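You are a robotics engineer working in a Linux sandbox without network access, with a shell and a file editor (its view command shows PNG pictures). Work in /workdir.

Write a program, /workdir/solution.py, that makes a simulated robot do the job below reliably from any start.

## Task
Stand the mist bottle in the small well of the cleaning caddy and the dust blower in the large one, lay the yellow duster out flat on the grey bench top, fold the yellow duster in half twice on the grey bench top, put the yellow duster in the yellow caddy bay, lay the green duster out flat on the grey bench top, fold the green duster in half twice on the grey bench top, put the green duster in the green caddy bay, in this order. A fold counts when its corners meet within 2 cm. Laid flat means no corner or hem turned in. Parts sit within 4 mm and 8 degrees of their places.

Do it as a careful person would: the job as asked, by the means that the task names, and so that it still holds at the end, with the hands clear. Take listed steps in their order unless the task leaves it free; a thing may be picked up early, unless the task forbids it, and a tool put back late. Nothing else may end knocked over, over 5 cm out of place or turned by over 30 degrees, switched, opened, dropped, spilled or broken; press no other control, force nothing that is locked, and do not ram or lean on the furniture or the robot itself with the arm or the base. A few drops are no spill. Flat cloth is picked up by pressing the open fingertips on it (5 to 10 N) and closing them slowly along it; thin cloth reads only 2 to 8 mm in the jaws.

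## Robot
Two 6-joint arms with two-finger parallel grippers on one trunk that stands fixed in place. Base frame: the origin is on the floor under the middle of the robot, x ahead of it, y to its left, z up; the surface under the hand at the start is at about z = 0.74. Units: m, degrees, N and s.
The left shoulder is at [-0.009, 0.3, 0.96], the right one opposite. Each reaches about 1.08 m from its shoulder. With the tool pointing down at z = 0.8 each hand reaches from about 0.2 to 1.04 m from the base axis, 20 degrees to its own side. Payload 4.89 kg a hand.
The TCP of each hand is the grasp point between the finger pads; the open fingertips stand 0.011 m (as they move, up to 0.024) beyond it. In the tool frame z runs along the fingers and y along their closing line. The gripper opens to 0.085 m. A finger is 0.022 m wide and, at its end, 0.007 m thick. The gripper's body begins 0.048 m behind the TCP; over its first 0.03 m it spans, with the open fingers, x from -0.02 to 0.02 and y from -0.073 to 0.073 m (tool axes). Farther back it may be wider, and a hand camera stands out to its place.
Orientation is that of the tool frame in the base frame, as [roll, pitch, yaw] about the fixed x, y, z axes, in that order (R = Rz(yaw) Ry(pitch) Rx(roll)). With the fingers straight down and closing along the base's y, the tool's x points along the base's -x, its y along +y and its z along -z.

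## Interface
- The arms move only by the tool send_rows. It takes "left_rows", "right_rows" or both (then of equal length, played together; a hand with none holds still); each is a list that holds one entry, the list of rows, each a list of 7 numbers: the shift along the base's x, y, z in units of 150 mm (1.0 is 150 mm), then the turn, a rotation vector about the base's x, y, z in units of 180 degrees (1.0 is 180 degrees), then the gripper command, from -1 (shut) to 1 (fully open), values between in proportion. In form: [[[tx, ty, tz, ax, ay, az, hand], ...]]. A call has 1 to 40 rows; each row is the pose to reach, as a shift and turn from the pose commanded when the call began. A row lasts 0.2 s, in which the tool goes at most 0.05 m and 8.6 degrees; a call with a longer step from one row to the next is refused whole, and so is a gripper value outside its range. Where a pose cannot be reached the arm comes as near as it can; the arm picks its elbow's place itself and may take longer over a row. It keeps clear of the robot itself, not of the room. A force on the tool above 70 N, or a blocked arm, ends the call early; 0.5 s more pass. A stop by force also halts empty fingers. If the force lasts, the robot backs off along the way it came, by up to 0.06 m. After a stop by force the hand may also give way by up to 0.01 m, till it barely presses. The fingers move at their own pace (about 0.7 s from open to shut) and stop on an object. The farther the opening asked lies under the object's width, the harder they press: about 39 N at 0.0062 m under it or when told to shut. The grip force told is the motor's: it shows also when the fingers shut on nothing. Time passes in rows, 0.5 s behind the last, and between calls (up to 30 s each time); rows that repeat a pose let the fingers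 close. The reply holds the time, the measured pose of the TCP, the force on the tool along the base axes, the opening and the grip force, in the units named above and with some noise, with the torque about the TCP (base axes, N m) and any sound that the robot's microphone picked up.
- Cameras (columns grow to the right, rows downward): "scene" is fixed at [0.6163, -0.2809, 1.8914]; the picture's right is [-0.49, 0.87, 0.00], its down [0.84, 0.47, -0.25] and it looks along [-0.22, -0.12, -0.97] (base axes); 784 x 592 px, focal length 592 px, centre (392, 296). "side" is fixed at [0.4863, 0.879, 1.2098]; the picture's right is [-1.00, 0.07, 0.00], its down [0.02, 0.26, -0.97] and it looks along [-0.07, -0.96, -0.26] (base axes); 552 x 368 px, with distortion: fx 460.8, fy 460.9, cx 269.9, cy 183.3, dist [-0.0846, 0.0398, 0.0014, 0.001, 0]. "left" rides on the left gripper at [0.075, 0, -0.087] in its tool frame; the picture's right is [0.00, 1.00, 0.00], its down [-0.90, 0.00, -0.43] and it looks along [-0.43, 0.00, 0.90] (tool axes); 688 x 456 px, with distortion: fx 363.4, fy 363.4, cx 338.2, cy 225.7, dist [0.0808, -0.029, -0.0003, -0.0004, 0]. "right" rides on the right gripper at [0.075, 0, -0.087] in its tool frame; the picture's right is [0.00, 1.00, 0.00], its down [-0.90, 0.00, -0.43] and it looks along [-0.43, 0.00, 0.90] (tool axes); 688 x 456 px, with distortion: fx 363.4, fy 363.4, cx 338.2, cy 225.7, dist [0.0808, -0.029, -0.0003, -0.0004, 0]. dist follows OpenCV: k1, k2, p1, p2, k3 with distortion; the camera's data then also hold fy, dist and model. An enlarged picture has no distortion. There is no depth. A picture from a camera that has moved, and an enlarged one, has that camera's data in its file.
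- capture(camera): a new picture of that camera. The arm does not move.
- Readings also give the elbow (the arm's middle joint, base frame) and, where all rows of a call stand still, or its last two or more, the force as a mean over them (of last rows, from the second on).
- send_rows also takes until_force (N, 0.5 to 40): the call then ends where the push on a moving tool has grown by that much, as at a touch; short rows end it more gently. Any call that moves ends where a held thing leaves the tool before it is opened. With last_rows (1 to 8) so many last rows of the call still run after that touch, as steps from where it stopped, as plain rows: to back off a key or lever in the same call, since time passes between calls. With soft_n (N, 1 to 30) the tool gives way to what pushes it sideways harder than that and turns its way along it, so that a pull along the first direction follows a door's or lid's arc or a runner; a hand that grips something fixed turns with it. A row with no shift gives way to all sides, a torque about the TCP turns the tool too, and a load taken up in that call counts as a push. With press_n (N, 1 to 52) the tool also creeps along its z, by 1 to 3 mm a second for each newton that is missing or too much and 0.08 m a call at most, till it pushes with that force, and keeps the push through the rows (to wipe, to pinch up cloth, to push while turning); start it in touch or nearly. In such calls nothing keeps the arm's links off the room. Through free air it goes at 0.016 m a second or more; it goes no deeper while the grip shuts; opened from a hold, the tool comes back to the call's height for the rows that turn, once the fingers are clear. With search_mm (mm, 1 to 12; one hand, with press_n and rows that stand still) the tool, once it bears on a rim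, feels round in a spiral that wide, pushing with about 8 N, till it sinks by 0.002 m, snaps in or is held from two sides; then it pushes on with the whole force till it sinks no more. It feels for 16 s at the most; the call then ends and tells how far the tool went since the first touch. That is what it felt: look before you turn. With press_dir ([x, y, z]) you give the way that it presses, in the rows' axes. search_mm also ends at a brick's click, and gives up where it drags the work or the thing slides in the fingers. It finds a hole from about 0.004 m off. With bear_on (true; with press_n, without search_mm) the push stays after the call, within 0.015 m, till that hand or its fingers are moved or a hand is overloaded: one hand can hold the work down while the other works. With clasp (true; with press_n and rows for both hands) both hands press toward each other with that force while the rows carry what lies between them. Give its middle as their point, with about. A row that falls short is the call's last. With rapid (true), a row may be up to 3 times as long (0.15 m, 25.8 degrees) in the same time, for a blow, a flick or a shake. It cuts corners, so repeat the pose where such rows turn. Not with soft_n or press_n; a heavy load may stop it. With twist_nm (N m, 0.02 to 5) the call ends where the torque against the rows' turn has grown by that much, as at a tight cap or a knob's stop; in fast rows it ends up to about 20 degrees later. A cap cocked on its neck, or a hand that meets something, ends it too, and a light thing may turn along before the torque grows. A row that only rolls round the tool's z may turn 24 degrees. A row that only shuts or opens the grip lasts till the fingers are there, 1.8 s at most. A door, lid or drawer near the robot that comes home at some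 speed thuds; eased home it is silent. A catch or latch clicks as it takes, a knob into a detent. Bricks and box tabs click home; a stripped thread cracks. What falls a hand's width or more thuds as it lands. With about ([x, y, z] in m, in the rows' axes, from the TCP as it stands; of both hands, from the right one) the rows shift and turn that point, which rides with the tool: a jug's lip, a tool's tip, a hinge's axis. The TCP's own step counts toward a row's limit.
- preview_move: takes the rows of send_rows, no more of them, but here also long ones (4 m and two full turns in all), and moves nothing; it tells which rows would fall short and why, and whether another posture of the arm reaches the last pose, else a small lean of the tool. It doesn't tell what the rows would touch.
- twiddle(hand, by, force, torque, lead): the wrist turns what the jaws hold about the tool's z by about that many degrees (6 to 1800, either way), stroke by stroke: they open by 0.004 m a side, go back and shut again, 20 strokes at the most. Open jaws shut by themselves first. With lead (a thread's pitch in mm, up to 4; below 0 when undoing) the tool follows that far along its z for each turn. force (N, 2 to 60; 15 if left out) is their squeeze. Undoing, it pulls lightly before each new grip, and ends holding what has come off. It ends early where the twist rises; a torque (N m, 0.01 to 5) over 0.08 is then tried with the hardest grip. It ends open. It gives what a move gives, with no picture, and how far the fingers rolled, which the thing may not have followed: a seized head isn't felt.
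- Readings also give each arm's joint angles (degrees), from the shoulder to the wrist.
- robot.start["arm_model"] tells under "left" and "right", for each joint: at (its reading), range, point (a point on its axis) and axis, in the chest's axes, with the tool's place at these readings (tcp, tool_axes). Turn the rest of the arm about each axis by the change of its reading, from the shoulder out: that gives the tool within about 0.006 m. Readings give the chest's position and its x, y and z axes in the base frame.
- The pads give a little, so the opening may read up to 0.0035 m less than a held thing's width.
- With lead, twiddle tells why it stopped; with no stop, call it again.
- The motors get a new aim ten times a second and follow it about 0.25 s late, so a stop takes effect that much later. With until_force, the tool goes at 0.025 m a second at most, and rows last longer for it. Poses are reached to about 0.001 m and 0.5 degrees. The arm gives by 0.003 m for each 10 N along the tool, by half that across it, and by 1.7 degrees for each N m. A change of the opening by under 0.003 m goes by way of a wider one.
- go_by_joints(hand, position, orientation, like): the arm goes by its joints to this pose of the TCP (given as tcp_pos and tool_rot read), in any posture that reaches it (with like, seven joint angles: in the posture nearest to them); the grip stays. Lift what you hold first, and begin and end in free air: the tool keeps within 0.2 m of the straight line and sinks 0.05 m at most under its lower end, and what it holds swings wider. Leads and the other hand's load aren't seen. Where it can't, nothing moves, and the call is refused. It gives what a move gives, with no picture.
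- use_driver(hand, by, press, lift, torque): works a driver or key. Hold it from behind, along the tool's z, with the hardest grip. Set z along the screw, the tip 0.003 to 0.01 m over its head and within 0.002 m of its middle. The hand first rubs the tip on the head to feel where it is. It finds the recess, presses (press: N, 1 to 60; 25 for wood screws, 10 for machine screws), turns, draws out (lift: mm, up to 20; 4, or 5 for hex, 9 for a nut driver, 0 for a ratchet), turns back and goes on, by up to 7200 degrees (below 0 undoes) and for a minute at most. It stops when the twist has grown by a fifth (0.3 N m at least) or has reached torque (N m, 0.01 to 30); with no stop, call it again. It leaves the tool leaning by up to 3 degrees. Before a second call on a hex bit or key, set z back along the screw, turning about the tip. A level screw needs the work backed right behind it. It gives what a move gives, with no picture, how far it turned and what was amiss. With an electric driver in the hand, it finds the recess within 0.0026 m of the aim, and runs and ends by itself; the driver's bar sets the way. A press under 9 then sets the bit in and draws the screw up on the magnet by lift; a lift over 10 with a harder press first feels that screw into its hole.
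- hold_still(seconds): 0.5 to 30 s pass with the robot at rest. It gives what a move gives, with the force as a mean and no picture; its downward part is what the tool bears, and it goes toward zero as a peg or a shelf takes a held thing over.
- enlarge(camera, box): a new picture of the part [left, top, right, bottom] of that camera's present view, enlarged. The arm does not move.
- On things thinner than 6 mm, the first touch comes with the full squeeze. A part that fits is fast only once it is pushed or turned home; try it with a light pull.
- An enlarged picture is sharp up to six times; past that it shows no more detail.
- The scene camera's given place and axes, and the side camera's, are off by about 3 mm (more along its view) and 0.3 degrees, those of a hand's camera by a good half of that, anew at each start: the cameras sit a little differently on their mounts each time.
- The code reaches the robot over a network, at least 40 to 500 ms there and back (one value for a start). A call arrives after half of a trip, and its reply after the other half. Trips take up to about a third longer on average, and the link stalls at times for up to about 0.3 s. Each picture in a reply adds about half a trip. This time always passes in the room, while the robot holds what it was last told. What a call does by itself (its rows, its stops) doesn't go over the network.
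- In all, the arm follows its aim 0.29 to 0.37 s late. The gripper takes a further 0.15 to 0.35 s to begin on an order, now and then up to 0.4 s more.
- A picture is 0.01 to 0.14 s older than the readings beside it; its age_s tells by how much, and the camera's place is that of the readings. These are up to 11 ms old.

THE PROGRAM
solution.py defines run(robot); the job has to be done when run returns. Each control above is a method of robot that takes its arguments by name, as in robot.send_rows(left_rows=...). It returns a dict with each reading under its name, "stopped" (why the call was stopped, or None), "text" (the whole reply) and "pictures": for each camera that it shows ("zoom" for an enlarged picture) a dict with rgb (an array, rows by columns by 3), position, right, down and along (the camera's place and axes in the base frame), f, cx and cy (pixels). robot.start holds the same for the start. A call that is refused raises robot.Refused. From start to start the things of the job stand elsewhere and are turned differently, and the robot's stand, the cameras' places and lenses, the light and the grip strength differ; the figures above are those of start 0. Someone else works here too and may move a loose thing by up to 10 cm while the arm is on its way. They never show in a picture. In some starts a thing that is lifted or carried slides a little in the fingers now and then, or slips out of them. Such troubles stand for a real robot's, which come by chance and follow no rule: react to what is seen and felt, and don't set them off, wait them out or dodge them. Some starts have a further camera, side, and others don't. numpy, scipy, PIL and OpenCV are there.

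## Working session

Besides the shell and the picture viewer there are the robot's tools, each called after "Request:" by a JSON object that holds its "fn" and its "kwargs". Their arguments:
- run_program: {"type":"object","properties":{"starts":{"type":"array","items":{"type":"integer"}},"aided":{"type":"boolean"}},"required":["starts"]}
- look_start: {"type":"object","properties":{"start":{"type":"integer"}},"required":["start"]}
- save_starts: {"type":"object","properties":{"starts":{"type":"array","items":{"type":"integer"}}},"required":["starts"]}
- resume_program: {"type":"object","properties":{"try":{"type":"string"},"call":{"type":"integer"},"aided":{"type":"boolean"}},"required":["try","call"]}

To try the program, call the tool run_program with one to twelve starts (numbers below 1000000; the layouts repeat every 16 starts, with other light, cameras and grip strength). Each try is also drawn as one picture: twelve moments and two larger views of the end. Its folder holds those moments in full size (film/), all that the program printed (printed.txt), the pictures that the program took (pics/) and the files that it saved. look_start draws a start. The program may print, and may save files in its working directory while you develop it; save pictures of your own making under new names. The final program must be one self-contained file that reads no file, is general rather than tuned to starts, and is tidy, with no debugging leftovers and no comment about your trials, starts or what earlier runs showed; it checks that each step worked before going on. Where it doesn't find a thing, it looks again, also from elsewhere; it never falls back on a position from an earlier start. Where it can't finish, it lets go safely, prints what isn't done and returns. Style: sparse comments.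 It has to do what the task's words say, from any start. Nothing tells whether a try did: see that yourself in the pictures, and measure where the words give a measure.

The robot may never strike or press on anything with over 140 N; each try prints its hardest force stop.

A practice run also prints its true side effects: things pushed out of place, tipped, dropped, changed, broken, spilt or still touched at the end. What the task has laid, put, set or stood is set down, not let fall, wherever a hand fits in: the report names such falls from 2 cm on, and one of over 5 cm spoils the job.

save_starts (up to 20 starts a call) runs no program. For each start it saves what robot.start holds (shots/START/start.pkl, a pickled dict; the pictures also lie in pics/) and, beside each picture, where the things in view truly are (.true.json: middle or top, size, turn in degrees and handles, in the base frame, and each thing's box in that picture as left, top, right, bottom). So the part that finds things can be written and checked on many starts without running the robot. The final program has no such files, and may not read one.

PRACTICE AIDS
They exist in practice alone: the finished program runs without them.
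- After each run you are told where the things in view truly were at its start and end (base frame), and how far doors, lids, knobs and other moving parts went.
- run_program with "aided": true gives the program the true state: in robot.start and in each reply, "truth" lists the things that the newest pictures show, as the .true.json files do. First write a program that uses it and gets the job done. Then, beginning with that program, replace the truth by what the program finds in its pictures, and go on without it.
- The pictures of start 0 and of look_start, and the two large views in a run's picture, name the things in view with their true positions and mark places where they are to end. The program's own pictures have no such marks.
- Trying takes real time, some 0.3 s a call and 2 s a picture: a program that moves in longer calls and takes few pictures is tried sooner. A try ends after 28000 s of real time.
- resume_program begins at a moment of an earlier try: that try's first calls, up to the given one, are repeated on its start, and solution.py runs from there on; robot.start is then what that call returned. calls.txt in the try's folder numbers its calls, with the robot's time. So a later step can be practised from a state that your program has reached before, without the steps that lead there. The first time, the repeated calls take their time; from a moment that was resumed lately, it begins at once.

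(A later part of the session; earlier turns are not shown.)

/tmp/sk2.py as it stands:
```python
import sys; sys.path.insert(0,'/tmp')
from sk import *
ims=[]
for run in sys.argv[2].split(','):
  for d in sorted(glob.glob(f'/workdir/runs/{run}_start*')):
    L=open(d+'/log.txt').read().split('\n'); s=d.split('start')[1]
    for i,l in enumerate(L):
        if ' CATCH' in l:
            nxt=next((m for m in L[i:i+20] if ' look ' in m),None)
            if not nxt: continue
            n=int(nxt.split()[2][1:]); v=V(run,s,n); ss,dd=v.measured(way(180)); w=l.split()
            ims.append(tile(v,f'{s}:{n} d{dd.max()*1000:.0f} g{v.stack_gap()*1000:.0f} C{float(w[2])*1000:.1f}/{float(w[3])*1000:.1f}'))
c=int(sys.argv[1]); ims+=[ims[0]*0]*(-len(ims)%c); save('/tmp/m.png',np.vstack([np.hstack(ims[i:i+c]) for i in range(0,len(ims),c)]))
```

Request:
{"fn": "run_program", "kwargs": {"starts": [400,402,403,404,406,409,412,413,414,416,418,422]}}

```text
start 400: the program ran to its end; ended at 823 s after 342 calls; force stops 0; side effects: none; picture: runs/032_start400/film.png
truly, at the start (base frame, m): mist bottle middle [0.444, -0.123, 0.8], turned -54.0 degrees; dust blower middle [0.593, -0.365, 0.799], turned -172.0 degrees; yellow duster middle [0.555, -0.772, 0.765]; grey bench top top [0.648, -0.227, 0.74], turned -90.0 degrees; yellow caddy bay top [0.585, -0.192, 0.744], turned -90.0 degrees; green duster middle [0.712, -0.797, 0.762]; green caddy bay top [0.392, -0.192, 0.744], turned -90.0 degrees; cleaning caddy middle [0.488, -0.155, 0.753], turned -90.0 degrees; cloth tub middle [0.644, -0.78, 0.765], turned -99.0 degrees
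truly, at the end (base frame, m): mist bottle middle [0.444, -0.122, 0.8], turned -54.0 degrees; dust blower middle [0.593, -0.365, 0.799], turned -172.0 degrees; yellow duster middle [0.581, -0.192, 0.755]; grey bench top top [0.648, -0.227, 0.74], turned -90.0 degrees; yellow caddy bay top [0.584, -0.191, 0.744], turned -90.0 degrees; green duster middle [0.388, -0.192, 0.752]; green caddy bay top [0.391, -0.192, 0.744], turned -90.0 degrees; teal t-shirt middle [0.606, 0.326, 0.774]; wash basket middle [0.509, 0.333, 0.775], turned -90.0 degrees; teal t-shirt middle [0.411, 0.341, 0.774]; cleaning caddy middle [0.488, -0.154, 0.753], turned -90.0 degrees; cloth tub middle [0.644, -0.78, 0.765], turned -99.0 degrees
Not done: the green duster
Not done: the yellow duster
Not done: the green duster
Not done: the yellow duster
crash, see log

start 402: the program ran to its end; ended at 701 s after 361 calls; force stops 0; side effects: none; picture: runs/032_start402/film.png
truly, at the start (base frame, m): mist bottle middle [0.577, -0.19, 0.8], turned 116.0 degrees; dust blower middle [0.449, 0.076, 0.799], turned 167.0 degrees; yellow duster middle [0.668, -0.475, 0.765]; grey bench top top [0.598, -0.177, 0.74], turned -90.0 degrees; yellow caddy bay top [0.535, -0.142, 0.744], turned -90.0 degrees; green duster middle [0.513, -0.439, 0.762]; green caddy bay top [0.342, -0.142, 0.744], turned -90.0 degrees; cleaning caddy middle [0.438, -0.105, 0.753], turned -90.0 degrees; cloth tub middle [0.58, -0.46, 0.765], turned 77.0 degrees
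truly, at the end (base frame, m): mist bottle middle [0.573, -0.189, 0.8], turned 118.0 degrees; dust blower middle [0.449, 0.076, 0.799], turned 167.0 degrees; yellow duster middle [0.818, -0.003, 0.742]; grey bench top top [0.598, -0.177, 0.74], turned -90.0 degrees; yellow caddy bay top [0.531, -0.141, 0.744], turned -90.0 degrees; green duster middle [0.513, -0.439, 0.761]; green caddy bay top [0.338, -0.14, 0.744], turned -90.0 degrees; teal t-shirt middle [0.557, 0.375, 0.774]; cloth tub middle [0.58, -0.46, 0.765], turned 77.0 degrees; wash basket middle [0.46, 0.382, 0.775], turned -90.0 degrees; teal t-shirt middle [0.363, 0.39, 0.774]; cleaning caddy middle [0.435, -0.104, 0.753], turned -90.0 degrees
Not done: the yellow duster
Not done: the green duster
Not done: the yellow duster
Not done: the green duster
Not done: the yellow duster
crash, see log

start 403: the program ran to its end; ended at 779 s after 358 calls; force stops 0; side effects: none; picture: runs/032_start403/film.png
truly, at the start (base frame, m): mist bottle middle [0.415, 0.122, 0.758], turned -88.0 degrees; dust blower middle [0.696, -0.403, 0.799], turned -126.0 degrees; yellow duster middle [0.513, -0.762, 0.765]; grey bench top top [0.648, -0.277, 0.74], turned -90.0 degrees; yellow caddy bay top [0.585, -0.242, 0.744], turned -90.0 degrees; green duster middle [0.67, -0.733, 0.762]; green caddy bay top [0.392, -0.242, 0.744], turned -90.0 degrees; cleaning caddy middle [0.488, -0.205, 0.753], turned -90.0 degrees; cloth tub middle [0.599, -0.74, 0.765], turned -80.0 degrees; teal t-shirt middle [0.607, 0.275, 0.774]
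truly, at the end (base frame, m): mist bottle middle [0.415, 0.122, 0.758], turned -88.0 degrees; dust blower middle [0.696, -0.403, 0.799], turned -126.0 degrees; yellow duster middle [0.881, -0.033, 0.742]; grey bench top top [0.648, -0.277, 0.74], turned -90.0 degrees; yellow caddy bay top [0.579, -0.241, 0.744], turned -90.0 degrees; green duster middle [0.669, -0.733, 0.761]; green caddy bay top [0.386, -0.239, 0.744], turned -90.0 degrees; teal t-shirt middle [0.607, 0.275, 0.774]; wash basket middle [0.51, 0.282, 0.775], turned -90.0 degrees; teal t-shirt middle [0.413, 0.29, 0.774]; cloth tub middle [0.599, -0.74, 0.765], turned -80.0 degrees; cleaning caddy middle [0.482, -0.203, 0.753], turned -90.0 degrees
Not done: the yellow duster
Not done: the green duster
Not done: the yellow duster
Not done: the green duster
Not done: the yellow duster
crash, see log

start 404: the program ran to its end; ended at 729 s after 370 calls; force stops 0; side effects: none; picture: runs/032_start404/film.png
truly, at the start (base frame, m): mist bottle middle [0.456, -0.312, 0.796], turned -171.0 degrees; dust blower middle [0.534, -0.043, 0.811], turned 86.0 degrees; yellow duster middle [0.534, -0.71, 0.765]; grey bench top top [0.648, -0.227, 0.74], turned -90.0 degrees; yellow caddy bay top [0.585, -0.192, 0.744], turned -90.0 degrees; green duster middle [0.689, -0.746, 0.762]; green caddy bay top [0.392, -0.192, 0.744], turned -90.0 degrees; cleaning caddy middle [0.488, -0.155, 0.753], turned -90.0 degrees
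truly, at the end (base frame, m): mist bottle middle [0.456, -0.312, 0.796], turned -171.0 degrees; dust blower middle [0.53, -0.04, 0.811], turned 85.0 degrees; yellow duster middle [0.904, 0.003, 0.749]; grey bench top top [0.648, -0.227, 0.74], turned -90.0 degrees; yellow caddy bay top [0.579, -0.19, 0.744], turned -91.0 degrees; green duster middle [0.379, -0.186, 0.75]; green caddy bay top [0.386, -0.187, 0.744], turned -91.0 degrees; teal t-shirt middle [0.607, 0.325, 0.774]; wash basket middle [0.51, 0.332, 0.775], turned -90.0 degrees; teal t-shirt middle [0.413, 0.34, 0.774]; cloth tub middle [0.622, -0.724, 0.765], turned -103.0 degrees; cleaning caddy middle [0.483, -0.151, 0.753], turned -91.0 degrees
Not done: the yellow duster
Not done: the green duster
Not done: the yellow duster
crash, see log

start 406: the program ran to its end; ended at 721 s after 365 calls; force stops 0; side effects: none; picture: runs/032_start406/film.png
truly, at the start (base frame, m): mist bottle middle [0.475, -0.026, 0.8], turned -90.0 degrees; dust blower middle [0.513, 0.097, 0.811], turned -49.0 degrees; yellow duster middle [0.459, -0.617, 0.765]; grey bench top top [0.598, -0.077, 0.74], turned -90.0 degrees; yellow caddy bay top [0.535, -0.042, 0.744], turned -90.0 degrees; green duster middle [0.618, -0.629, 0.762]; green caddy bay top [0.342, -0.042, 0.744], turned -90.0 degrees; cloth tub middle [0.548, -0.618, 0.765], turned -94.0 degrees; cleaning caddy middle [0.438, -0.005, 0.753], turned -90.0 degrees
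truly, at the end (base frame, m): mist bottle middle [0.475, -0.026, 0.8], turned -90.0 degrees; dust blower middle [0.513, 0.097, 0.811], turned -49.0 degrees; yellow duster middle [0.764, -0.06, 0.75]; grey bench top top [0.598, -0.077, 0.74], turned -90.0 degrees; yellow caddy bay top [0.535, -0.042, 0.744], turned -90.0 degrees; green duster middle [0.616, -0.629, 0.761]; green caddy bay top [0.342, -0.042, 0.744], turned -90.0 degrees; teal t-shirt middle [0.557, 0.475, 0.774]; wash basket middle [0.46, 0.482, 0.775], turned -90.0 degrees; teal t-shirt middle [0.363, 0.49, 0.774]; cloth tub middle [0.548, -0.618, 0.765], turned -94.0 degrees
Not done: the yellow duster
Not done: the green duster
Not done: the yellow duster
Not done: the green duster
Not done: the yellow duster
crash, see log

start 409: the program ran to its end; ended at 668 s after 293 calls; force stops 0; side effects: none; picture: runs/032_start409/film.png
truly, at the start (base frame, m): mist bottle middle [0.433, -0.238, 0.8], turned -162.0 degrees; dust blower middle [0.545, -0.214, 0.803], turned 72.0 degrees; yellow duster middle [0.646, -0.594, 0.765]; grey bench top top [0.648, -0.227, 0.74], turned -90.0 degrees; yellow caddy bay top [0.585, -0.192, 0.744], turned -90.0 degrees; green duster middle [0.489, -0.569, 0.762]; green caddy bay top [0.392, -0.192, 0.744], turned -90.0 degrees; cleaning caddy middle [0.488, -0.155, 0.753], turned -90.0 degrees; cloth tub middle [0.558, -0.586, 0.765], turned 81.0 degrees; teal t-shirt middle [0.607, 0.325, 0.774]; wash basket middle [0.51, 0.332, 0.775], turned -90.0 degrees
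truly, at the end (base frame, m): mist bottle middle [0.433, -0.238, 0.8], turned -162.0 degrees; dust blower middle [0.545, -0.214, 0.803], turned 72.0 degrees; yellow duster middle [0.86, 0.0, 0.742]; grey bench top top [0.648, -0.227, 0.74], turned -90.0 degrees; yellow caddy bay top [0.585, -0.192, 0.744], turned -90.0 degrees; green duster middle [0.49, -0.568, 0.761]; green caddy bay top [0.392, -0.192, 0.744], turned -90.0 degrees; teal t-shirt middle [0.607, 0.325, 0.774]; wash basket middle [0.51, 0.332, 0.775], turned -90.0 degrees; cloth tub middle [0.558, -0.586, 0.765], turned 81.0 degrees; teal t-shirt middle [0.413, 0.34, 0.774]; cleaning caddy middle [0.488, -0.155, 0.753], turned -90.0 degrees
Not done: the yellow duster
Not done: the green duster
Not done: the yellow duster
Not done: the green duster
Not done: the yellow duster
crash, see log

start 412: the program ran to its end; ended at 722 s after 351 calls; force stops 0; side effects: none; picture: runs/032_start412/film.png
truly, at the start (base frame, m): mist bottle middle [0.425, 0.108, 0.766], turned -68.0 degrees; dust blower middle [0.509, 0.191, 0.799], turned 46.0 degrees; yellow duster middle [0.595, -0.363, 0.765]; grey bench top top [0.598, -0.077, 0.74], turned -90.0 degrees; yellow caddy bay top [0.534, -0.042, 0.744], turned -90.0 degrees; green duster middle [0.438, -0.389, 0.762]; green caddy bay top [0.341, -0.042, 0.744], turned -90.0 degrees; cleaning caddy middle [0.438, -0.005, 0.753], turned -90.0 degrees; cloth tub middle [0.509, -0.383, 0.765], turned 99.0 degrees
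truly, at the end (base frame, m): mist bottle middle [0.425, 0.108, 0.766], turned -68.0 degrees; dust blower middle [0.509, 0.191, 0.799], turned 46.0 degrees; yellow duster middle [0.526, -0.041, 0.752]; grey bench top top [0.598, -0.077, 0.74], turned -90.0 degrees; yellow caddy bay top [0.534, -0.042, 0.744], turned -90.0 degrees; green duster middle [0.439, -0.389, 0.761]; green caddy bay top [0.341, -0.042, 0.744], turned -90.0 degrees; teal t-shirt middle [0.557, 0.475, 0.774]; cloth tub middle [0.509, -0.383, 0.765], turned 99.0 degrees; wash basket middle [0.46, 0.482, 0.775], turned -90.0 degrees; teal t-shirt middle [0.363, 0.49, 0.774]
Not done: the green duster
Not done: the yellow duster
Not done: the green duster
Not done: the yellow duster
crash, see log

start 413: the program ran to its end; ended at 721 s after 346 calls; force stops 0; side effects: none; picture: runs/032_start413/film.png
truly, at the start (base frame, m): mist bottle middle [0.449, -0.049, 0.796], turned 102.0 degrees; dust blower middle [0.649, -0.386, 0.799], turned -50.0 degrees; yellow duster middle [0.649, -0.582, 0.765]; grey bench top top [0.648, -0.277, 0.74], turned -90.0 degrees; yellow caddy bay top [0.585, -0.242, 0.744], turned -90.0 degrees; green duster middle [0.492, -0.611, 0.762]; green caddy bay top [0.392, -0.242, 0.744], turned -90.0 degrees; cleaning caddy middle [0.488, -0.205, 0.753], turned -90.0 degrees; cloth tub middle [0.563, -0.604, 0.765], turned 101.0 degrees; teal t-shirt middle [0.607, 0.274, 0.774]; wash basket middle [0.51, 0.282, 0.775], turned -90.0 degrees; teal t-shirt middle [0.413, 0.29, 0.774]
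truly, at the end (base frame, m): mist bottle middle [0.448, -0.046, 0.796], turned 100.0 degrees; dust blower middle [0.649, -0.386, 0.799], turned -50.0 degrees; yellow duster middle [0.562, -0.238, 0.75]; grey bench top top [0.648, -0.277, 0.74], turned -90.0 degrees; yellow caddy bay top [0.567, -0.238, 0.744], turned -91.0 degrees; green duster middle [0.851, 0.001, 0.757]; green caddy bay top [0.374, -0.234, 0.744], turned -91.0 degrees; teal t-shirt middle [0.607, 0.274, 0.774]; wash basket middle [0.51, 0.282, 0.775], turned -90.0 degrees; cloth tub middle [0.563, -0.604, 0.765], turned 101.0 degrees; teal t-shirt middle [0.413, 0.29, 0.774]; cleaning caddy middle [0.471, -0.199, 0.753], turned -91.0 degrees
Not done: the green duster
Not done: the yellow duster
Not done: the green duster
Not done: the yellow duster
crash, see log

start 414: the program ran to its end; ended at 765 s after 392 calls; force stops 0; side effects: none; picture: runs/032_start414/film.png
truly, at the start (base frame, m): mist bottle middle [0.604, -0.214, 0.8], turned -43.0 degrees; dust blower middle [0.656, -0.367, 0.799], turned -107.0 degrees; yellow duster middle [0.396, -0.7, 0.765]; grey bench top top [0.648, -0.227, 0.74], turned -90.0 degrees; yellow caddy bay top [0.585, -0.192, 0.744], turned -90.0 degrees; green duster middle [0.555, -0.683, 0.762]; green caddy bay top [0.392, -0.192, 0.744], turned -90.0 degrees; cloth tub middle [0.484, -0.685, 0.765], turned -84.0 degrees; cleaning caddy middle [0.488, -0.155, 0.753], turned -90.0 degrees
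truly, at the end (base frame, m): mist bottle middle [0.603, -0.213, 0.8], turned -43.0 degrees; dust blower middle [0.656, -0.367, 0.799], turned -107.0 degrees; yellow duster middle [0.791, -0.18, 0.744]; grey bench top top [0.648, -0.227, 0.74], turned -90.0 degrees; yellow caddy bay top [0.583, -0.191, 0.744], turned -90.0 degrees; green duster middle [0.554, -0.683, 0.761]; green caddy bay top [0.39, -0.191, 0.744], turned -90.0 degrees; teal t-shirt middle [0.607, 0.325, 0.774]; wash basket middle [0.51, 0.332, 0.775], turned -90.0 degrees; teal t-shirt middle [0.413, 0.34, 0.774]; cloth tub middle [0.484, -0.685, 0.765], turned -84.0 degrees; cleaning caddy middle [0.487, -0.154, 0.753], turned -90.0 degrees
Not done: the yellow duster
Not done: the green duster
Not done: the yellow duster
Not done: the green duster
Not done: the yellow duster
crash, see log

start 416: the program ran to its end; ended at 783 s after 349 calls; force stops 0; side effects: none; picture: runs/032_start416/film.png
truly, at the start (base frame, m): mist bottle middle [0.444, -0.123, 0.8], turned -54.0 degrees; dust blower middle [0.593, -0.365, 0.799], turned -172.0 degrees; yellow duster middle [0.555, -0.772, 0.765]; grey bench top top [0.648, -0.227, 0.74], turned -90.0 degrees; yellow caddy bay top [0.585, -0.192, 0.744], turned -90.0 degrees; green duster middle [0.712, -0.797, 0.762]; green caddy bay top [0.392, -0.192, 0.744], turned -90.0 degrees; cleaning caddy middle [0.488, -0.155, 0.753], turned -90.0 degrees
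truly, at the end (base frame, m): mist bottle middle [0.444, -0.122, 0.8], turned -54.0 degrees; dust blower middle [0.593, -0.365, 0.799], turned -172.0 degrees; yellow duster middle [0.579, -0.189, 0.75]; grey bench top top [0.648, -0.227, 0.74], turned -90.0 degrees; yellow caddy bay top [0.585, -0.191, 0.744], turned -90.0 degrees; green duster middle [0.812, 0.133, 0.754]; green caddy bay top [0.392, -0.191, 0.744], turned -90.0 degrees; teal t-shirt middle [0.607, 0.325, 0.774]; wash basket middle [0.51, 0.332, 0.775], turned -90.0 degrees; teal t-shirt middle [0.413, 0.34, 0.774]; cleaning caddy middle [0.488, -0.154, 0.753], turned -90.0 degrees; cloth tub middle [0.644, -0.78, 0.765], turned -99.0 degrees
Not done: the green duster
Not done: the yellow duster
Not done: the green duster
Not done: the yellow duster
crash, see log

start 418: the program ran to its end; ended at 774 s after 318 calls; force stops 0; side effects: none; picture: runs/032_start418/film.png
truly, at the start (base frame, m): mist bottle middle [0.577, -0.19, 0.8], turned 116.0 degrees; dust blower middle [0.449, 0.076, 0.799], turned 167.0 degrees; yellow duster middle [0.668, -0.475, 0.765]; grey bench top top [0.598, -0.177, 0.74], turned -90.0 degrees; yellow caddy bay top [0.535, -0.142, 0.744], turned -90.0 degrees; green duster middle [0.513, -0.439, 0.762]; green caddy bay top [0.342, -0.142, 0.744], turned -90.0 degrees; cleaning caddy middle [0.438, -0.105, 0.753], turned -90.0 degrees; cloth tub middle [0.58, -0.46, 0.765], turned 77.0 degrees
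truly, at the end (base frame, m): mist bottle middle [0.576, -0.191, 0.8], turned 118.0 degrees; dust blower middle [0.449, 0.076, 0.799], turned 167.0 degrees; yellow duster middle [0.791, -0.007, 0.742]; grey bench top top [0.598, -0.177, 0.74], turned -90.0 degrees; yellow caddy bay top [0.535, -0.142, 0.744], turned -90.0 degrees; green duster middle [0.513, -0.439, 0.761]; green caddy bay top [0.342, -0.142, 0.744], turned -90.0 degrees; teal t-shirt middle [0.557, 0.375, 0.774]; cloth tub middle [0.58, -0.46, 0.765], turned 77.0 degrees; wash basket middle [0.46, 0.382, 0.775], turned -90.0 degrees; teal t-shirt middle [0.363, 0.39, 0.774]; cleaning caddy middle [0.438, -0.105, 0.753], turned -90.0 degrees
Not done: the yellow duster
Not done: the green duster
Not done: the yellow duster
Not done: the green duster
Not done: the yellow duster
crash, see log

start 422: the program ran to its end; ended at 808 s after 349 calls; force stops 0; side effects: none; picture: runs/032_start422/film.png
truly, at the start (base frame, m): mist bottle middle [0.475, -0.026, 0.8], turned -90.0 degrees; dust blower middle [0.513, 0.097, 0.811], turned -49.0 degrees; yellow duster middle [0.459, -0.617, 0.765]; grey bench top top [0.598, -0.077, 0.74], turned -90.0 degrees; yellow caddy bay top [0.535, -0.042, 0.744], turned -90.0 degrees; green duster middle [0.618, -0.629, 0.762]; green caddy bay top [0.342, -0.042, 0.744], turned -90.0 degrees; cleaning caddy middle [0.438, -0.005, 0.753], turned -90.0 degrees; cloth tub middle [0.548, -0.618, 0.765], turned -94.0 degrees
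truly, at the end (base frame, m): mist bottle middle [0.475, -0.026, 0.8], turned -90.0 degrees; dust blower middle [0.513, 0.097, 0.811], turned -49.0 degrees; yellow duster middle [0.816, -0.025, 0.742]; grey bench top top [0.598, -0.077, 0.74], turned -90.0 degrees; yellow caddy bay top [0.535, -0.042, 0.744], turned -90.0 degrees; green duster middle [0.617, -0.629, 0.761]; green caddy bay top [0.342, -0.042, 0.744], turned -90.0 degrees; teal t-shirt middle [0.557, 0.475, 0.774]; wash basket middle [0.46, 0.482, 0.775], turned -90.0 degrees; teal t-shirt middle [0.363, 0.49, 0.774]; cloth tub middle [0.548, -0.618, 0.765], turned -94.0 degrees
Not done: the yellow duster
Not done: the green duster
Not done: the yellow duster
Not done: the green duster
Not done: the yellow duster
crash, see log
```

```bash
cd /workdir; python3 dev/story.py 032 | cut -c1-1100; cd /tmp; python3 sk2.py 7 032
```

```text
400 [823|2971|c342] STEPyellow [01:0.21] T [02:0.41] 15+ [03:0.47] 22- [04:0.80] d cannot TIGHT [05:0.82] d d [06:0.90] d d [07:0.92] d [08:0.91] d [09:0.90] 25- [10:0.96] d [11:1.00] tilt30 FOLD1(0.002,-0.17) [12:0.50 g6] tilt30 FOLD2(0.06,12,8) C2.9/4.5 [13:0.25 g15] STOW [14:0.23] BAY20/0 STEPgreen [15:0.23] T [16:0.26] l 25- [17:0.60] 18+ [18:0.89] d [19:0.99] 21- [20:0.96] 21- [21:0.99] tilt30 FOLD1(0.002,-0.17) [22:0.50 g10] tilt30 FOLD2(0.07,16,7) C4.0/3.8 [23:0.26 g39] STOW [24:0.25] BAY145/0 END4 CRASH
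402 [701|2931|c361] STEPyellow [01:0.20] T [02:0.16] l 24+ [03:0.75] 21- [04:0.98] d [05:0.99] tilt6 FOLD1(0.002,-0.08) [06:0.51 g11] tilt30 FOLD2(0.06,12,8) C3.3/9.9 [07:0.27 g130] REDO [08:0.27] l T [09:0.34] 19+ [10:0.29] l 18+ [11:0.45] 23+ [12:0.34] l 21- [13:0.52] 23+ [14:0.38] l 27+ [15:0.32] l 21- [16:0.48] l T [17:0.64] 25+ [18:0.69] 17- [19:0.79] 16- [20:0.78] 16- [21:0.80] 17- [22:0.83] d d [23:0.95] 19- [24:0.94] d d END5 CRASH
403 [779|2943|c358] STEPyellow [01:0.20] T [02:0.21] l 17- [03:0.61] 22- [04:0.70] 20- [05:0.92] d d [06:0.96] d [07:0.95] 20- [08:0.97] d [09:0.95] 21- [10:0.91] d [11:0.98] 21- [12:0.95] d [13:0.97] 21- [14:0.96] tilt30 FOLD1(0.002,-0.17) [15:0.49 g6] tilt30 FOLD2(0.07,16,7) C4.5/9.5 [16:0.27 g72] REDO [17:0.27] l T [18:0.33] 22+ [19:0.32] l 17- [20:0.53] 21- [21:0.89] d d [22:0.96] 20- [23:0.94] d d [24:0.91] 21- [25:0.95] d d END5 CRASH
404 [729|3065|c370] STEPyellow [01:0.21] T [02:0.21] l 12+ [03:0.22] l 19- [04:0.43] 19- [05:0.46] l 19+ [06:0.67] 22- [07:0.95] d [08:1.00] tilt30 FOLD1(0.002,-0.17) [09:0.50 g5] tilt30 FOLD2(0.06,12,8) C3.6/3.5 [10:0.25 g30] STOW [11:0.25] BAY37/0 STEPgreen [12:0.23] T [13:0.19] l 19+ [14:0.35] 20- [15:0.56] 18+ [16:0.92] cannot cannot d [17:0.93] cannot d cannot [18:0.95] cannot cannot d d [19:0.94] cannot d cannot [20:0.96] tilt30 FOLD1(0.002,-0.17) [21:0.49 g7] tilt30 FOLD2(0.07,16,7) C3.9/5.0 [22:0.25 g26] STOW [23:0.25] BAY20/0 STEPyellow [24:0.25] T [25:0.45] 26+ END3 CRASH
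406 [721|2910|c365] STEPyellow [01:0.20] T [02:0.37] 15- [03:0.49] 20+ [04:0.89] d [05:0.94] M(the cloth is not in) [06:0.89] d d [07:0.93] 20- [08:0.98] tilt30 FOLD1(0.002,-0.09) [09:0.49 g1] tilt22 FOLD2(0.06,12,8) C4.2/10.7 [10:0.27 g56] REDO [11:0.27] l T [12:0.48] 18- [13:0.48] l 21- [14:0.60] 21+ [15:0.96] d [16:1.00] tilt30 FOLD1(0.002,-0.09) [17:0.49 g1] tilt22 FOLD2(0.07,16,7) C3.2/4.3 [18:0.24 g18] M(no hold within reach l) [19:0.23] M(no hold within reach l) [20:0.24] M(no hold within reach l) [21:0.24] l T [22:0.48] 15- [23:0.60] 20- [24:0.84] cannot d cannot [25:0.93] cannot d [26:0.95] d [27:1.00] tilt30 FOLD1(0.002,-0.09) [28:0.50 g6] tilt22 FOLD2(0.06,12,8) C10.0/11.0 [29:0.30 g171] REDO END5 CRASH
409 [667|2935|c293] STEPyellow [01:0.21] M(the cloth is not in) [02:0.22] T [03:0.29] 32- [04:0.39] 20+ [05:0.47] 19+ [06:0.48] l 30- [07:0.41] l M(the cloth is not in) [08:0.40] 22+ [09:0.37] l T [10:0.28] l 25- [11:0.32] l 27- [12:0.37] l 20+ [13:0.64] 15+ [14:0.63] 17+ [15:0.68] 15- [16:0.64] 19- [17:0.96] d d [18:0.98] 20+ [19:0.99] d END5 CRASH
412 [722|2958|c351] STEPyellow [01:0.20] T [02:0.17] l 14+ [03:0.25] l 30- [04:0.37] 18+ [05:0.39] l 32- [06:0.42] l 21+ [07:0.41] l T [08:0.24] l 18- [09:0.25] l 20- [10:0.51] 20+ [11:0.81] d [12:0.92] d d [13:0.92] d [14:0.92] 20- [15:0.95] d d [16:0.93] d d [17:0.94] 20- [18:0.94] d cannot [19:0.90] d d [20:0.96] d d [21:0.94] tilt30 FOLD1(0.002,-0.05) [22:0.49 g1] tilt22 FOLD2(0.06,12,8) C2.8/9.6 [23:0.25 g22] STOW [24:0.24] BAY12/0 STEPgreen END4 CRASH
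413 [721|2926|c346] STEPyellow [01:0.20] T [02:0.23] l M(the cloth is not in) [03:0.22] 14+ [04:0.49] 13- [05:0.62] 13- [06:0.65] 20- [07:0.67] 16- [08:0.81] cannot d d [09:0.83] 18- [10:0.90] d d [11:0.98] tilt30 FOLD1(0.002,-0.17) [12:0.49 g5] tilt30 FOLD2(0.07,16,7) C3.6/4.2 [13:0.25 g8] STOW [14:0.24] BAY17/0 STEPgreen [15:0.24] T [16:0.34] 24- [17:0.44] 15+ [18:0.76] 22- [19:0.94] d d [20:0.99] tilt30 FOLD1(0.002,-0.17) [21:0.52 g13] tilt30 FOLD2(0.06,12,8) C2.8/10.6 [22:0.28 g96] REDO [23:0.28] l T M(stopped in row 14 (rig) END4 CRASH
414 [765|2917|c392] STEPyellow [01:0.20] T [02:0.16] l 15- [03:0.66] 21- [04:0.84] 21- [05:0.95] 21- [06:0.95] d d [07:1.00] tilt30 FOLD1(0.002,-0.17) [08:0.50 g7] tilt30 FOLD2(0.06,12,8) C3.8/3.5 [09:0.26 g39] M(no hold within reach l) [10:0.26] M(no hold within reach l) [11:0.26] M(no hold within reach l) [12:0.26] l T [13:0.38] 29+ [14:0.42] l 21- [15:0.96] d [16:0.98] d [17:1.00] tilt30 FOLD1(0.002,-0.17) [18:0.49 g7] tilt30 FOLD2(0.07,16,7) C3.8/6.2 [19:0.23 g7] M(no hold within reach l) [20:0.23] M(no hold within reach l) [21:0.23] M(no hold within reach l) [22:0.23] l T [23:0.53] 12- [24:0.62] 20+ [25:0.87] d [26:0.87] 21- [27:0.96] d [28:1.00] tilt30 FOLD1(0.002,-0.17) [29:0.50 g4] tilt30 FOLD2(0.06,12,8) C3.6/4.8 [30:0.25 g11] M(no hold within reach l) [31:0.25] M(no hold within reach l) [32:0.25] M(no hold within reach l) END5 CRASH
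416 [783|3067|c349] STEPyellow [01:0.21] M(the cloth is not in) [02:0.22] T [03:0.27] 16+ [04:0.32] 15- [05:0.60] 13- [06:0.66] 12- [07:0.60] 12- [08:0.65] 12- [09:0.71] 13- [10:0.65] T [11:0.39] 25- [12:0.50] 24+ [13:0.68] 17- [14:0.83] d d [15:0.84] 20- [16:0.87] d d [17:0.94] d [18:0.99] tilt30 FOLD1(0.002,-0.17) [19:0.50 g4] tilt30 FOLD2(0.06,12,8) C3.5/3.9 [20:0.25 g11] STOW [21:0.25] BAY18/0 STEPgreen [22:0.23] T [23:0.17] l M(the cloth is not in) END4 CRASH
418 [774|3008|c318] STEPyellow [01:0.21] T [02:0.28] l M(the cloth is not in) [03:0.27] 18+ [04:0.29] l T [05:0.45] 18+ [06:0.79] 20- [07:0.97] cannot d d [08:0.97] tilt6 FOLD1(0.002,-0.09) [09:0.50 g7] tilt22 FOLD2(0.06,12,8) C3.6/3.9 [10:0.25 g24] STOW [11:0.20] BAY1000/0 [12:0.20] T [13:0.34] 19- [14:0.40] 20+ [15:0.43] l 21+ [16:0.92] cannot cannot d cannot [17:0.87] 21- [18:0.94] 20- [19:0.97] 20- [20:0.96] 21- [21:0.96] 20- END5 CRASH
422 [807|2944|c349] STEPyellow [01:0.20] T [02:0.33] 17+ [03:0.60] 21- [04:0.98] tilt30 FOLD1(0.002,-0.08) [05:0.50 g0] tilt22 FOLD2(0.06,12,8) C3.6/4.4 [06:0.25 g7] M(no hold within reach l) [07:0.25] M(no hold within reach l) [08:0.25] M(no hold within reach l) [09:0.25] l T [10:0.56] 27- [11:0.71] 22+ [12:0.95] d d [13:0.99] tilt30 FOLD1(0.002,-0.08) [14:0.50 g4] tilt30 FOLD2(0.07,16,7) C6.8/3.7 [15:0.24 g21] M(no hold within reach l) [16:0.24] M(no hold within reach l) [17:0.24] M(no hold within reach l) [18:0.25] l T [19:0.29] l 7+ [20:0.47] 20- [21:0.47] l 25+ [22:0.93] 22+ [23:0.87] d cannot [24:0.90] 18- [25:0.88] d d [26:0.84] d d [27:0.93] d END5 CRASH
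```

View /tmp/m.png

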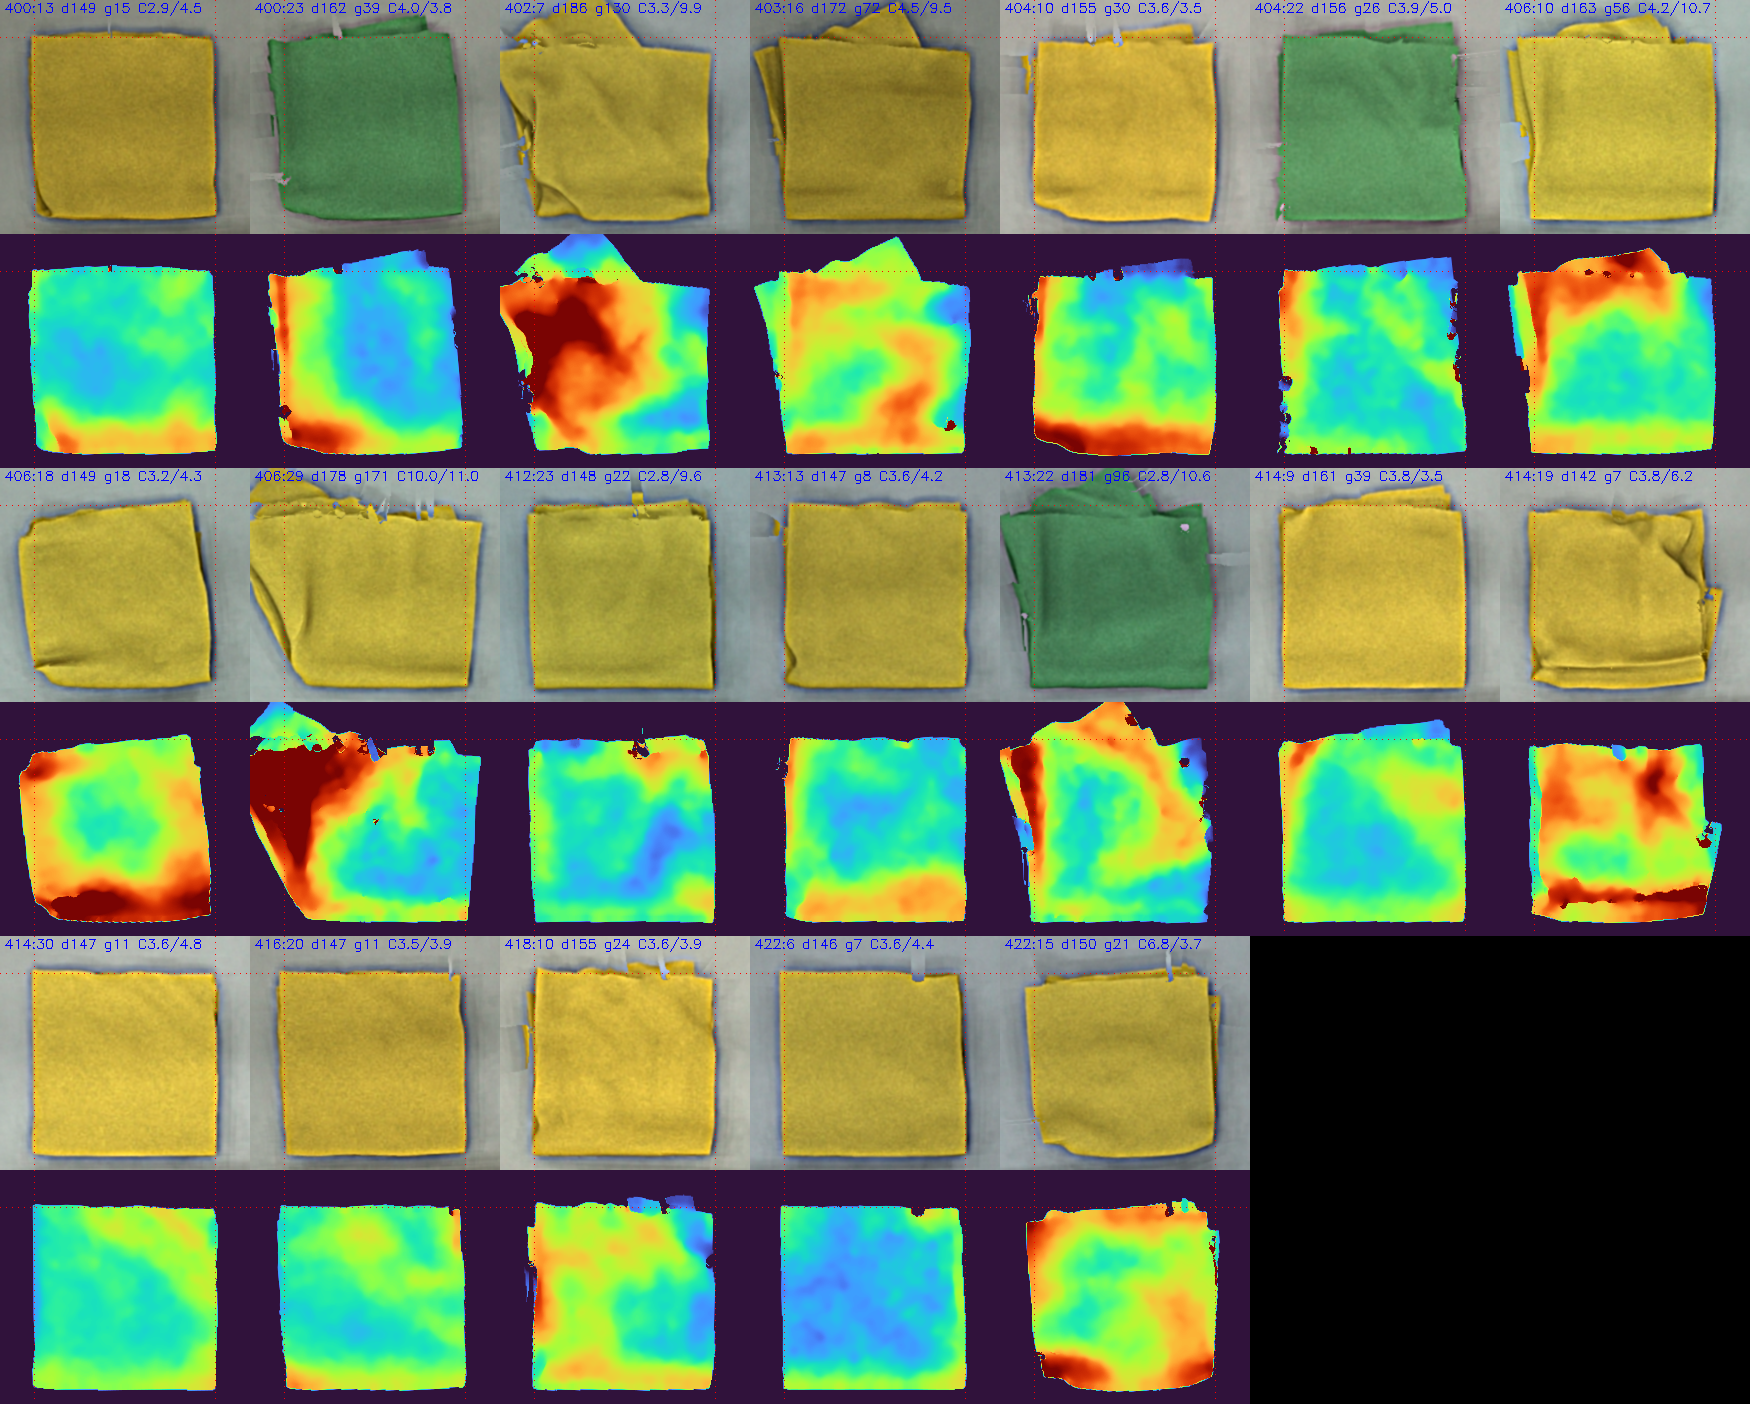

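```bash
cd /workdir; for s in 402 403 406 412 413 400 404; do echo == $s; grep -A22 "FOLD 2" runs/032_start$s/log.txt | grep -E "FOLD|stood|pressed right|closed|pinched right|tauten|hung|laid|note" | sed -E 's/\[[0-9]+\|[0-9]+\|c[0-9]+\]//' | cut -c1-170; done 2>&1 | head -120
```

```text
== 402
 FOLD 2 0.06 12 8 skew -0.0001288
 stood [-0.017,0.155,-6.452] [0.357,0.843,-6.002]
 pressed right [0.7862, -0.0948, 0.7625] [179.4, -15.9, 171.2] F[-0.83, 0.02, 4.28] w=0.0609 ff=1.9
 closed left [0.6694, -0.0777, 0.7678] [-179.9, 24.2, 170.9] F[0.14, -1.08, 8.75] w=0.0033 ff=42.3
 closed right [0.7861, -0.095, 0.7677] [-179.9, -15.9, 171.1] F[0.09, 1.23, 9.01] w=0.0106 ff=37.0
 pinched right [0.7862, -0.0951, 0.7681] [-180.0, -15.9, 171.1] F[-0.04, 0.09, 1.36] w=0.0099 ff=41.7
 tauten 0.006366 1.628
 hung left [0.6484, -0.0755, 0.9024] [179.9, 23.8, 170.9] F[1.4, 0.5, -1.1] w=0.0033 ff=42.0
 hung right [0.7749, -0.0968, 0.9024] [-179.7, -16.1, 170.5] F[-1.9, 0.5, 0.4] w=0.0099 ff=41.1
 laid left [0.6807, -0.0151, 0.771] [147.7, 20.6, 77.4] F[0.2, -3.2, 0.4] w=0.0028 ff=41.6
 laid right [0.6788, -0.1432, 0.7721] [148.6, -13.8, 98.4] F[-0.2, 3.7, 2.1] w=0.0029 ff=12.6
 stood [-0.101,-0.188,-2.894]
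 closed left [0.7985, -0.0652, 0.7692] [179.6, -0.3, -97.7] F[0.1, 0.9, 5.0] w=0.0015 ff=42.2
== 403
 FOLD 2 0.07 16 7 skew -0.004458
 stood [-0.136,-0.204,-6.048] [0.328,0.286,-5.472]
 pressed right [0.8516, -0.1857, 0.7605] [-179.7, -15.9, 171.0] F[-1.3, -0.12, 6.83] w=0.0708 ff=1.8
 closed left [0.7324, -0.1676, 0.768] [-179.7, 24.5, 171.1] F[-0.22, 0.46, 7.65] w=0.0075 ff=4.0
 closed right [0.8517, -0.1862, 0.7685] [-179.7, -15.8, 170.9] F[0.69, -0.24, 7.92] w=0.0097 ff=37.0
 pinched right [0.8519, -0.1864, 0.7697] [-179.6, -15.8, 170.9] F[-0.03, -0.2, 0.92] w=0.0095 ff=32.6
 tauten 0.000484 1.897
 hung left [0.7134, -0.1655, 0.8971] [179.9, 24.0, 170.9] F[2.4, -0.2, -0.3] w=0.0045 ff=30.8
 hung right [0.8375, -0.1866, 0.8987] [179.9, -16.2, 171.1] F[-1.4, 0.1, -0.4] w=0.0095 ff=33.0
 laid left [0.734, -0.1048, 0.7713] [147.5, 20.5, 77.2] F[0.0, -1.2, 0.8] w=0.0045 ff=30.3
 laid right [0.7327, -0.2311, 0.7714] [149.5, -13.6, 97.7] F[0.1, 1.4, 0.6] w=0.0091 ff=31.5
 stood [0.415,-1.11,-3.394]
 pressed right [0.8302, -0.2201, 0.7666] [-180.0, 0.3, -140.8] F[0.19, -0.24, 2.4] w=0.0383 ff=0.2
 closed right [0.8186, -0.2055, 0.7688] [179.9, 0.5, -140.8] F[0.6, -0.3, 2.7] w=0.0014 ff=37.9
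== 406
 FOLD 2 0.06 12 8 skew -0.002602
 stood [0.381,-0.25,-6.102] [1.066,1.08,-5.673]
 pressed right [0.7984, -0.1053, 0.7624] [179.7, 11.9, -9.0] F[-0.79, 0.17, 5.53] w=0.0608 ff=1.2
 closed left [0.6859, -0.089, 0.7677] [-179.9, 16.2, 171.0] F[-0.19, -0.84, 8.87] w=0.0042 ff=25.0
 closed right [0.7982, -0.1059, 0.7681] [179.9, 11.7, -8.9] F[-0.3, -0.65, 8.93] w=0.0112 ff=24.9
 pinched right [0.7984, -0.1064, 0.7685] [179.9, 11.6, -8.9] F[0.12, 0.05, 1.6] w=0.0107 ff=24.8
 tauten 0.0003545 1.901
 hung left [0.6687, -0.0887, 0.9034] [179.6, 15.7, 171.3] F[1.6, -0.9, -0.1] w=0.0042 ff=24.5
 hung right [0.7831, -0.1052, 0.903] [179.8, 12.3, -8.9] F[-2.1, 0.1, 0.3] w=0.0107 ff=24.7
 laid left [0.6839, -0.0311, 0.7727] [157.4, 14.9, 83.8] F[0.7, -2.8, -0.6] w=0.0042 ff=25.3
 laid right [0.6835, -0.1472, 0.7735] [-157.4, 11.1, -85.2] F[-0.6, 3.0, 0.3] w=0.0107 ff=24.6
 stood [1.25,-0.28,-3.494]
 closed left [0.7856, -0.09, 0.7684] [-179.9, 0.0, -107.0] F[1.6, -0.6, 3.8] w=0.0035 ff=7.5
 FOLD 2 0.07 16 7 skew 0.003354
 stood [-0.368,-0.567,-5.872] [0.478,0.091,-5.548]
 pressed right [0.8041, -0.1087, 0.7611] [-179.9, -23.7, 169.7] F[-0.73, -0.15, 6.78] w=0.0713 ff=1.5
 closed left [0.6849, -0.0872, 0.7673] [179.8, 16.3, 169.3] F[-0.46, 0.54, 7.57] w=0.0068 ff=15.8
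 closed right [0.8037, -0.1087, 0.7687] [-179.9, -24.1, 169.5] F[-0.7, -0.24, 7.62] w=0.0056 ff=5.8
 pinched right [0.8037, -0.1087, 0.769] [-179.8, -24.1, 169.4] F[-0.31, 0.18, 2.51] w=0.0043 ff=24.8
 tauten 0.0001378 2.088
 hung left [0.6669, -0.0864, 0.9009] [180.0, 15.7, 169.9] F[2.2, -0.4, -0.7] w=0.0032 ff=24.7
 hung right [0.7901, -0.1092, 0.8969] [-179.8, -24.2, 169.4] F[-1.9, 0.4, 0.0] w=0.0043 ff=24.9
 laid left [0.6844, -0.0312, 0.774] [157.1, 14.8, 83.9] F[-0.1, -0.4, 0.2] w=0.0032 ff=24.3
 laid right [0.6869, -0.1555, 0.7738] [155.9, -22.0, 99.5] F[0.1, -0.5, 0.5] w=0.0043 ff=24.5
 FOLD 2 0.06 12 8 skew -0.0003349
 stood [0.182,-0.508,-6.202] [1.581,0.804,-5.773]
 pressed right [0.7989, -0.1075, 0.7623] [-180.0, 12.0, -9.4] F[-0.66, -0.09, 4.01] w=0.0609 ff=1.3
 closed left [0.6846, -0.0894, 0.7675] [-179.7, 16.4, 170.5] F[0.24, -0.72, 8.78] w=0.0105 ff=24.9
 closed right [0.7988, -0.1075, 0.7681] [-179.9, 11.7, -9.4] F[-0.12, -1.38, 8.71] w=0.0116 ff=19.8
 pinched right [0.7988, -0.1075, 0.7685] [-180.0, 11.6, -9.4] F[-0.05, -0.11, 2.61] w=0.011 ff=22.4
 tauten 0.001244 1.536
 hung left [0.6666, -0.088, 0.9037] [179.7, 15.4, 169.8] F[1.8, 0.0, -0.6] w=0.0095 ff=22.3
 hung right [0.7825, -0.1082, 0.9021] [-179.8, 12.6, -9.8] F[-1.4, -0.5, 0.3] w=0.011 ff=22.7
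 laid left [0.685, -0.0305, 0.7719] [157.5, 14.7, 83.9] F[0.4, -1.4, 0.0] w=0.0096 ff=22.6
 laid right [0.6845, -0.1486, 0.7739] [-157.9, 11.2, -85.5] F[-0.5, 1.8, -0.1] w=0.0108 ff=22.7
== 412
 FOLD 2 0.06 12 8 skew -0.001157
 stood [0.425,-0.177,-6.329] [0.318,-0.126,-5.329]
 pressed right [0.7916, -0.0698, 0.7635] [-180.0, -19.9, 169.4] F[-0.4, 0.26, 4.36] w=0.0609 ff=1.9
 closed left [0.6769, -0.0482, 0.7676] [180.0, 20.4, 169.7] F[0.1, -0.16, 9.13] w=0.0028 ff=33.0
 closed right [0.792, -0.0693, 0.7685] [179.8, -19.9, 169.7] F[-0.06, -1.04, 8.74] w=0.0096 ff=30.2
 pinched right [0.7921, -0.0691, 0.7697] [179.7, -20.1, 169.8] F[-0.28, 0.13, 0.54] w=0.0096 ff=31.9
 tauten 0.0004963 1.834
 hung left [0.6584, -0.0479, 0.9028] [-179.8, 19.7, 169.3] F[1.5, -0.1, -0.5] w=0.0026 ff=32.4
 hung right [0.7771, -0.0705, 0.9013] [-179.7, -19.8, 169.6] F[-2.1, 0.6, -0.7] w=0.0092 ff=31.8
 laid left [0.6818, 0.0107, 0.7727] [156.8, 18.6, 82.5] F[-0.8, -3.1, 0.6] w=0.0026 ff=32.8
 laid right [0.6813, -0.111, 0.7721] [156.6, -18.2, 97.6] F[-0.1, 1.9, 0.6] w=0.0085 ff=28.9
 stood [1.857,0.226,-12.257]
 closed left [0.7264, -0.053, 0.767] [-179.6, -0.4, -91.2] F[-2.1, 0.4, 12.3] w=0.0058 ff=26.4
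== 413
 FOLD 2 0.07 16 7 skew 0.005093
 stood [-0.522,-0.201,-6.048] [0.22,0.099,-5.272]
 pressed right [0.8425, -0.1849, 0.7607] [-180.0, -16.0, 169.7] F[-0.82, -0.02, 4.92] w=0.0706 ff=1.8
 closed left [0.7264, -0.1651, 0.7675] [-179.8, 24.3, 170.2] F[0.19, 0.01, 7.53] w=0.0036 ff=31.9
 closed right [0.843, -0.1851, 0.7693] [179.9, -15.9, 169.7] F[0.07, 0.06, 7.83] w=0.0075 ff=13.2
 pinched right [0.8428, -0.1848, 0.7715] [179.8, -15.9, 169.7] F[0.09, 0.26, 1.33] w=0.0042 ff=32.0
 tauten 0.001668 3.201
 hung left [0.7082, -0.1635, 0.8976] [-179.9, 23.9, 169.7] F[2.7, -1.3, -0.3] w=0.0036 ff=32.0
 hung right [0.8287, -0.1857, 0.8977] [-179.9, -16.5, 169.7] F[-3.4, 0.9, 0.4] w=0.0042 ff=32.2
 laid left [0.7317, -0.1066, 0.7713] [147.9, 20.4, 77.4] F[0.8, -1.2, -0.1] w=0.0036 ff=31.4
 laid right [0.7293, -0.2296, 0.7727] [148.5, -13.8, 98.0] F[1.4, 1.5, 4.1] w=0.0046 ff=31.8
 stood [2.085,0.065,-12.057]
 pressed right [0.7362, -0.1689, 0.7589] [-179.3, 0.0, -91.9] F[1.29, -0.97, 7.98] w=0.0663 ff=3.2
 closed right [0.7674, -0.1694, 0.7668] [-179.4, 0.3, -91.9] F[-2.9, 0.0, 12.5] w=0.0071 ff=27.0
 FOLD 2 0.06 12 8 skew -0.001781
 stood [1.434,-0.738,-6.252] [0.878,0.358,-6.002]
 pressed right [0.8353, -0.1833, 0.7625] [179.6, -15.6, 169.8] F[-1.78, -0.08, 7.45] w=0.0605 ff=1.5
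 closed left [0.7181, -0.1633, 0.7677] [-179.8, 24.4, 169.6] F[0.39, -0.46, 8.84] w=0.0028 ff=31.4
 closed right [0.8353, -0.1831, 0.7675] [179.8, -15.9, 169.8] F[-0.19, 1.11, 9.36] w=0.0114 ff=32.1
 pinched right [0.8351, -0.1832, 0.7679] [179.9, -16.0, 169.8] F[-0.39, -0.04, 0.47] w=0.0106 ff=31.9
 tauten -9.798e-06 4.541
 hung left [0.6995, -0.1611, 0.9021] [179.9, 23.7, 169.7] F[5.0, -0.7, -0.4] w=0.0028 ff=31.8
 hung right [0.8194, -0.1832, 0.9043] [179.9, -16.1, 169.8] F[-3.7, 2.2, -0.3] w=0.0099 ff=31.0
 laid left [0.7236, -0.1079, 0.7701] [147.7, 20.1, 77.5] F[-0.2, -3.6, 0.6] w=0.0025 ff=32.6
 laid right [0.7215, -0.2284, 0.7726] [148.8, -13.7, 98.0] F[0.5, 2.8, 0.3] w=0.0081 ff=24.8
 stood [-0.124,-0.298,-3.194]
 pressed right [0.8251, -0.2259, 0.7668] [179.8, 0.1, -126.0] F[-0.09, -0.02, 2.18] w=0.038 ff=0.1
 closed right [0.8106, -0.2153, 0.7684] [179.8, 0.3, -126.1] F[0.0, -0.4, 2.5] w=0.0018 ff=8.1
== 400
 FOLD 2 0.06 12 8 skew -0.0007057
 stood [0.269,-0.346,-6.452] [-0.115,1.08,-5.502]
 pressed right [0.8431, -0.1861, 0.763] [179.7, -15.9, 170.4] F[0.25, -0.53, 7.93] w=0.061 ff=1.6
 closed left [0.7273, -0.1679, 0.7676] [-179.7, 24.3, 170.3] F[0.64, 1.23, 8.35] w=0.0053 ff=3.8
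 closed right [0.8433, -0.1862, 0.769] [179.6, -16.0, 170.4] F[0.46, -0.24, 8.5] w=0.0088 ff=9.7
 pinched right [0.8433, -0.1861, 0.7702] [179.6, -16.1, 170.5] F[-0.42, 0.0, 0.99] w=0.0045 ff=24.5
 tauten 0.0007761 1.659
 hung left [0.7102, -0.1658, 0.9] [180.0, 23.7, 170.6] F[1.6, 0.5, -0.1] w=0.0029 ff=24.8
 hung right [0.8287, -0.1869, 0.9015] [-179.9, -16.1, 170.3] F[-1.7, 0.9, -0.6] w=0.0045 ff=24.6
 laid left [0.7323, -0.1085, 0.7722] [147.9, 20.3, 77.6] F[1.3, -0.4, 1.7] w=0.0034 ff=25.1
 laid right [0.7298, -0.227, 0.7721] [148.9, -14.0, 98.2] F[1.2, 0.1, 1.1] w=0.0045 ff=24.9
```

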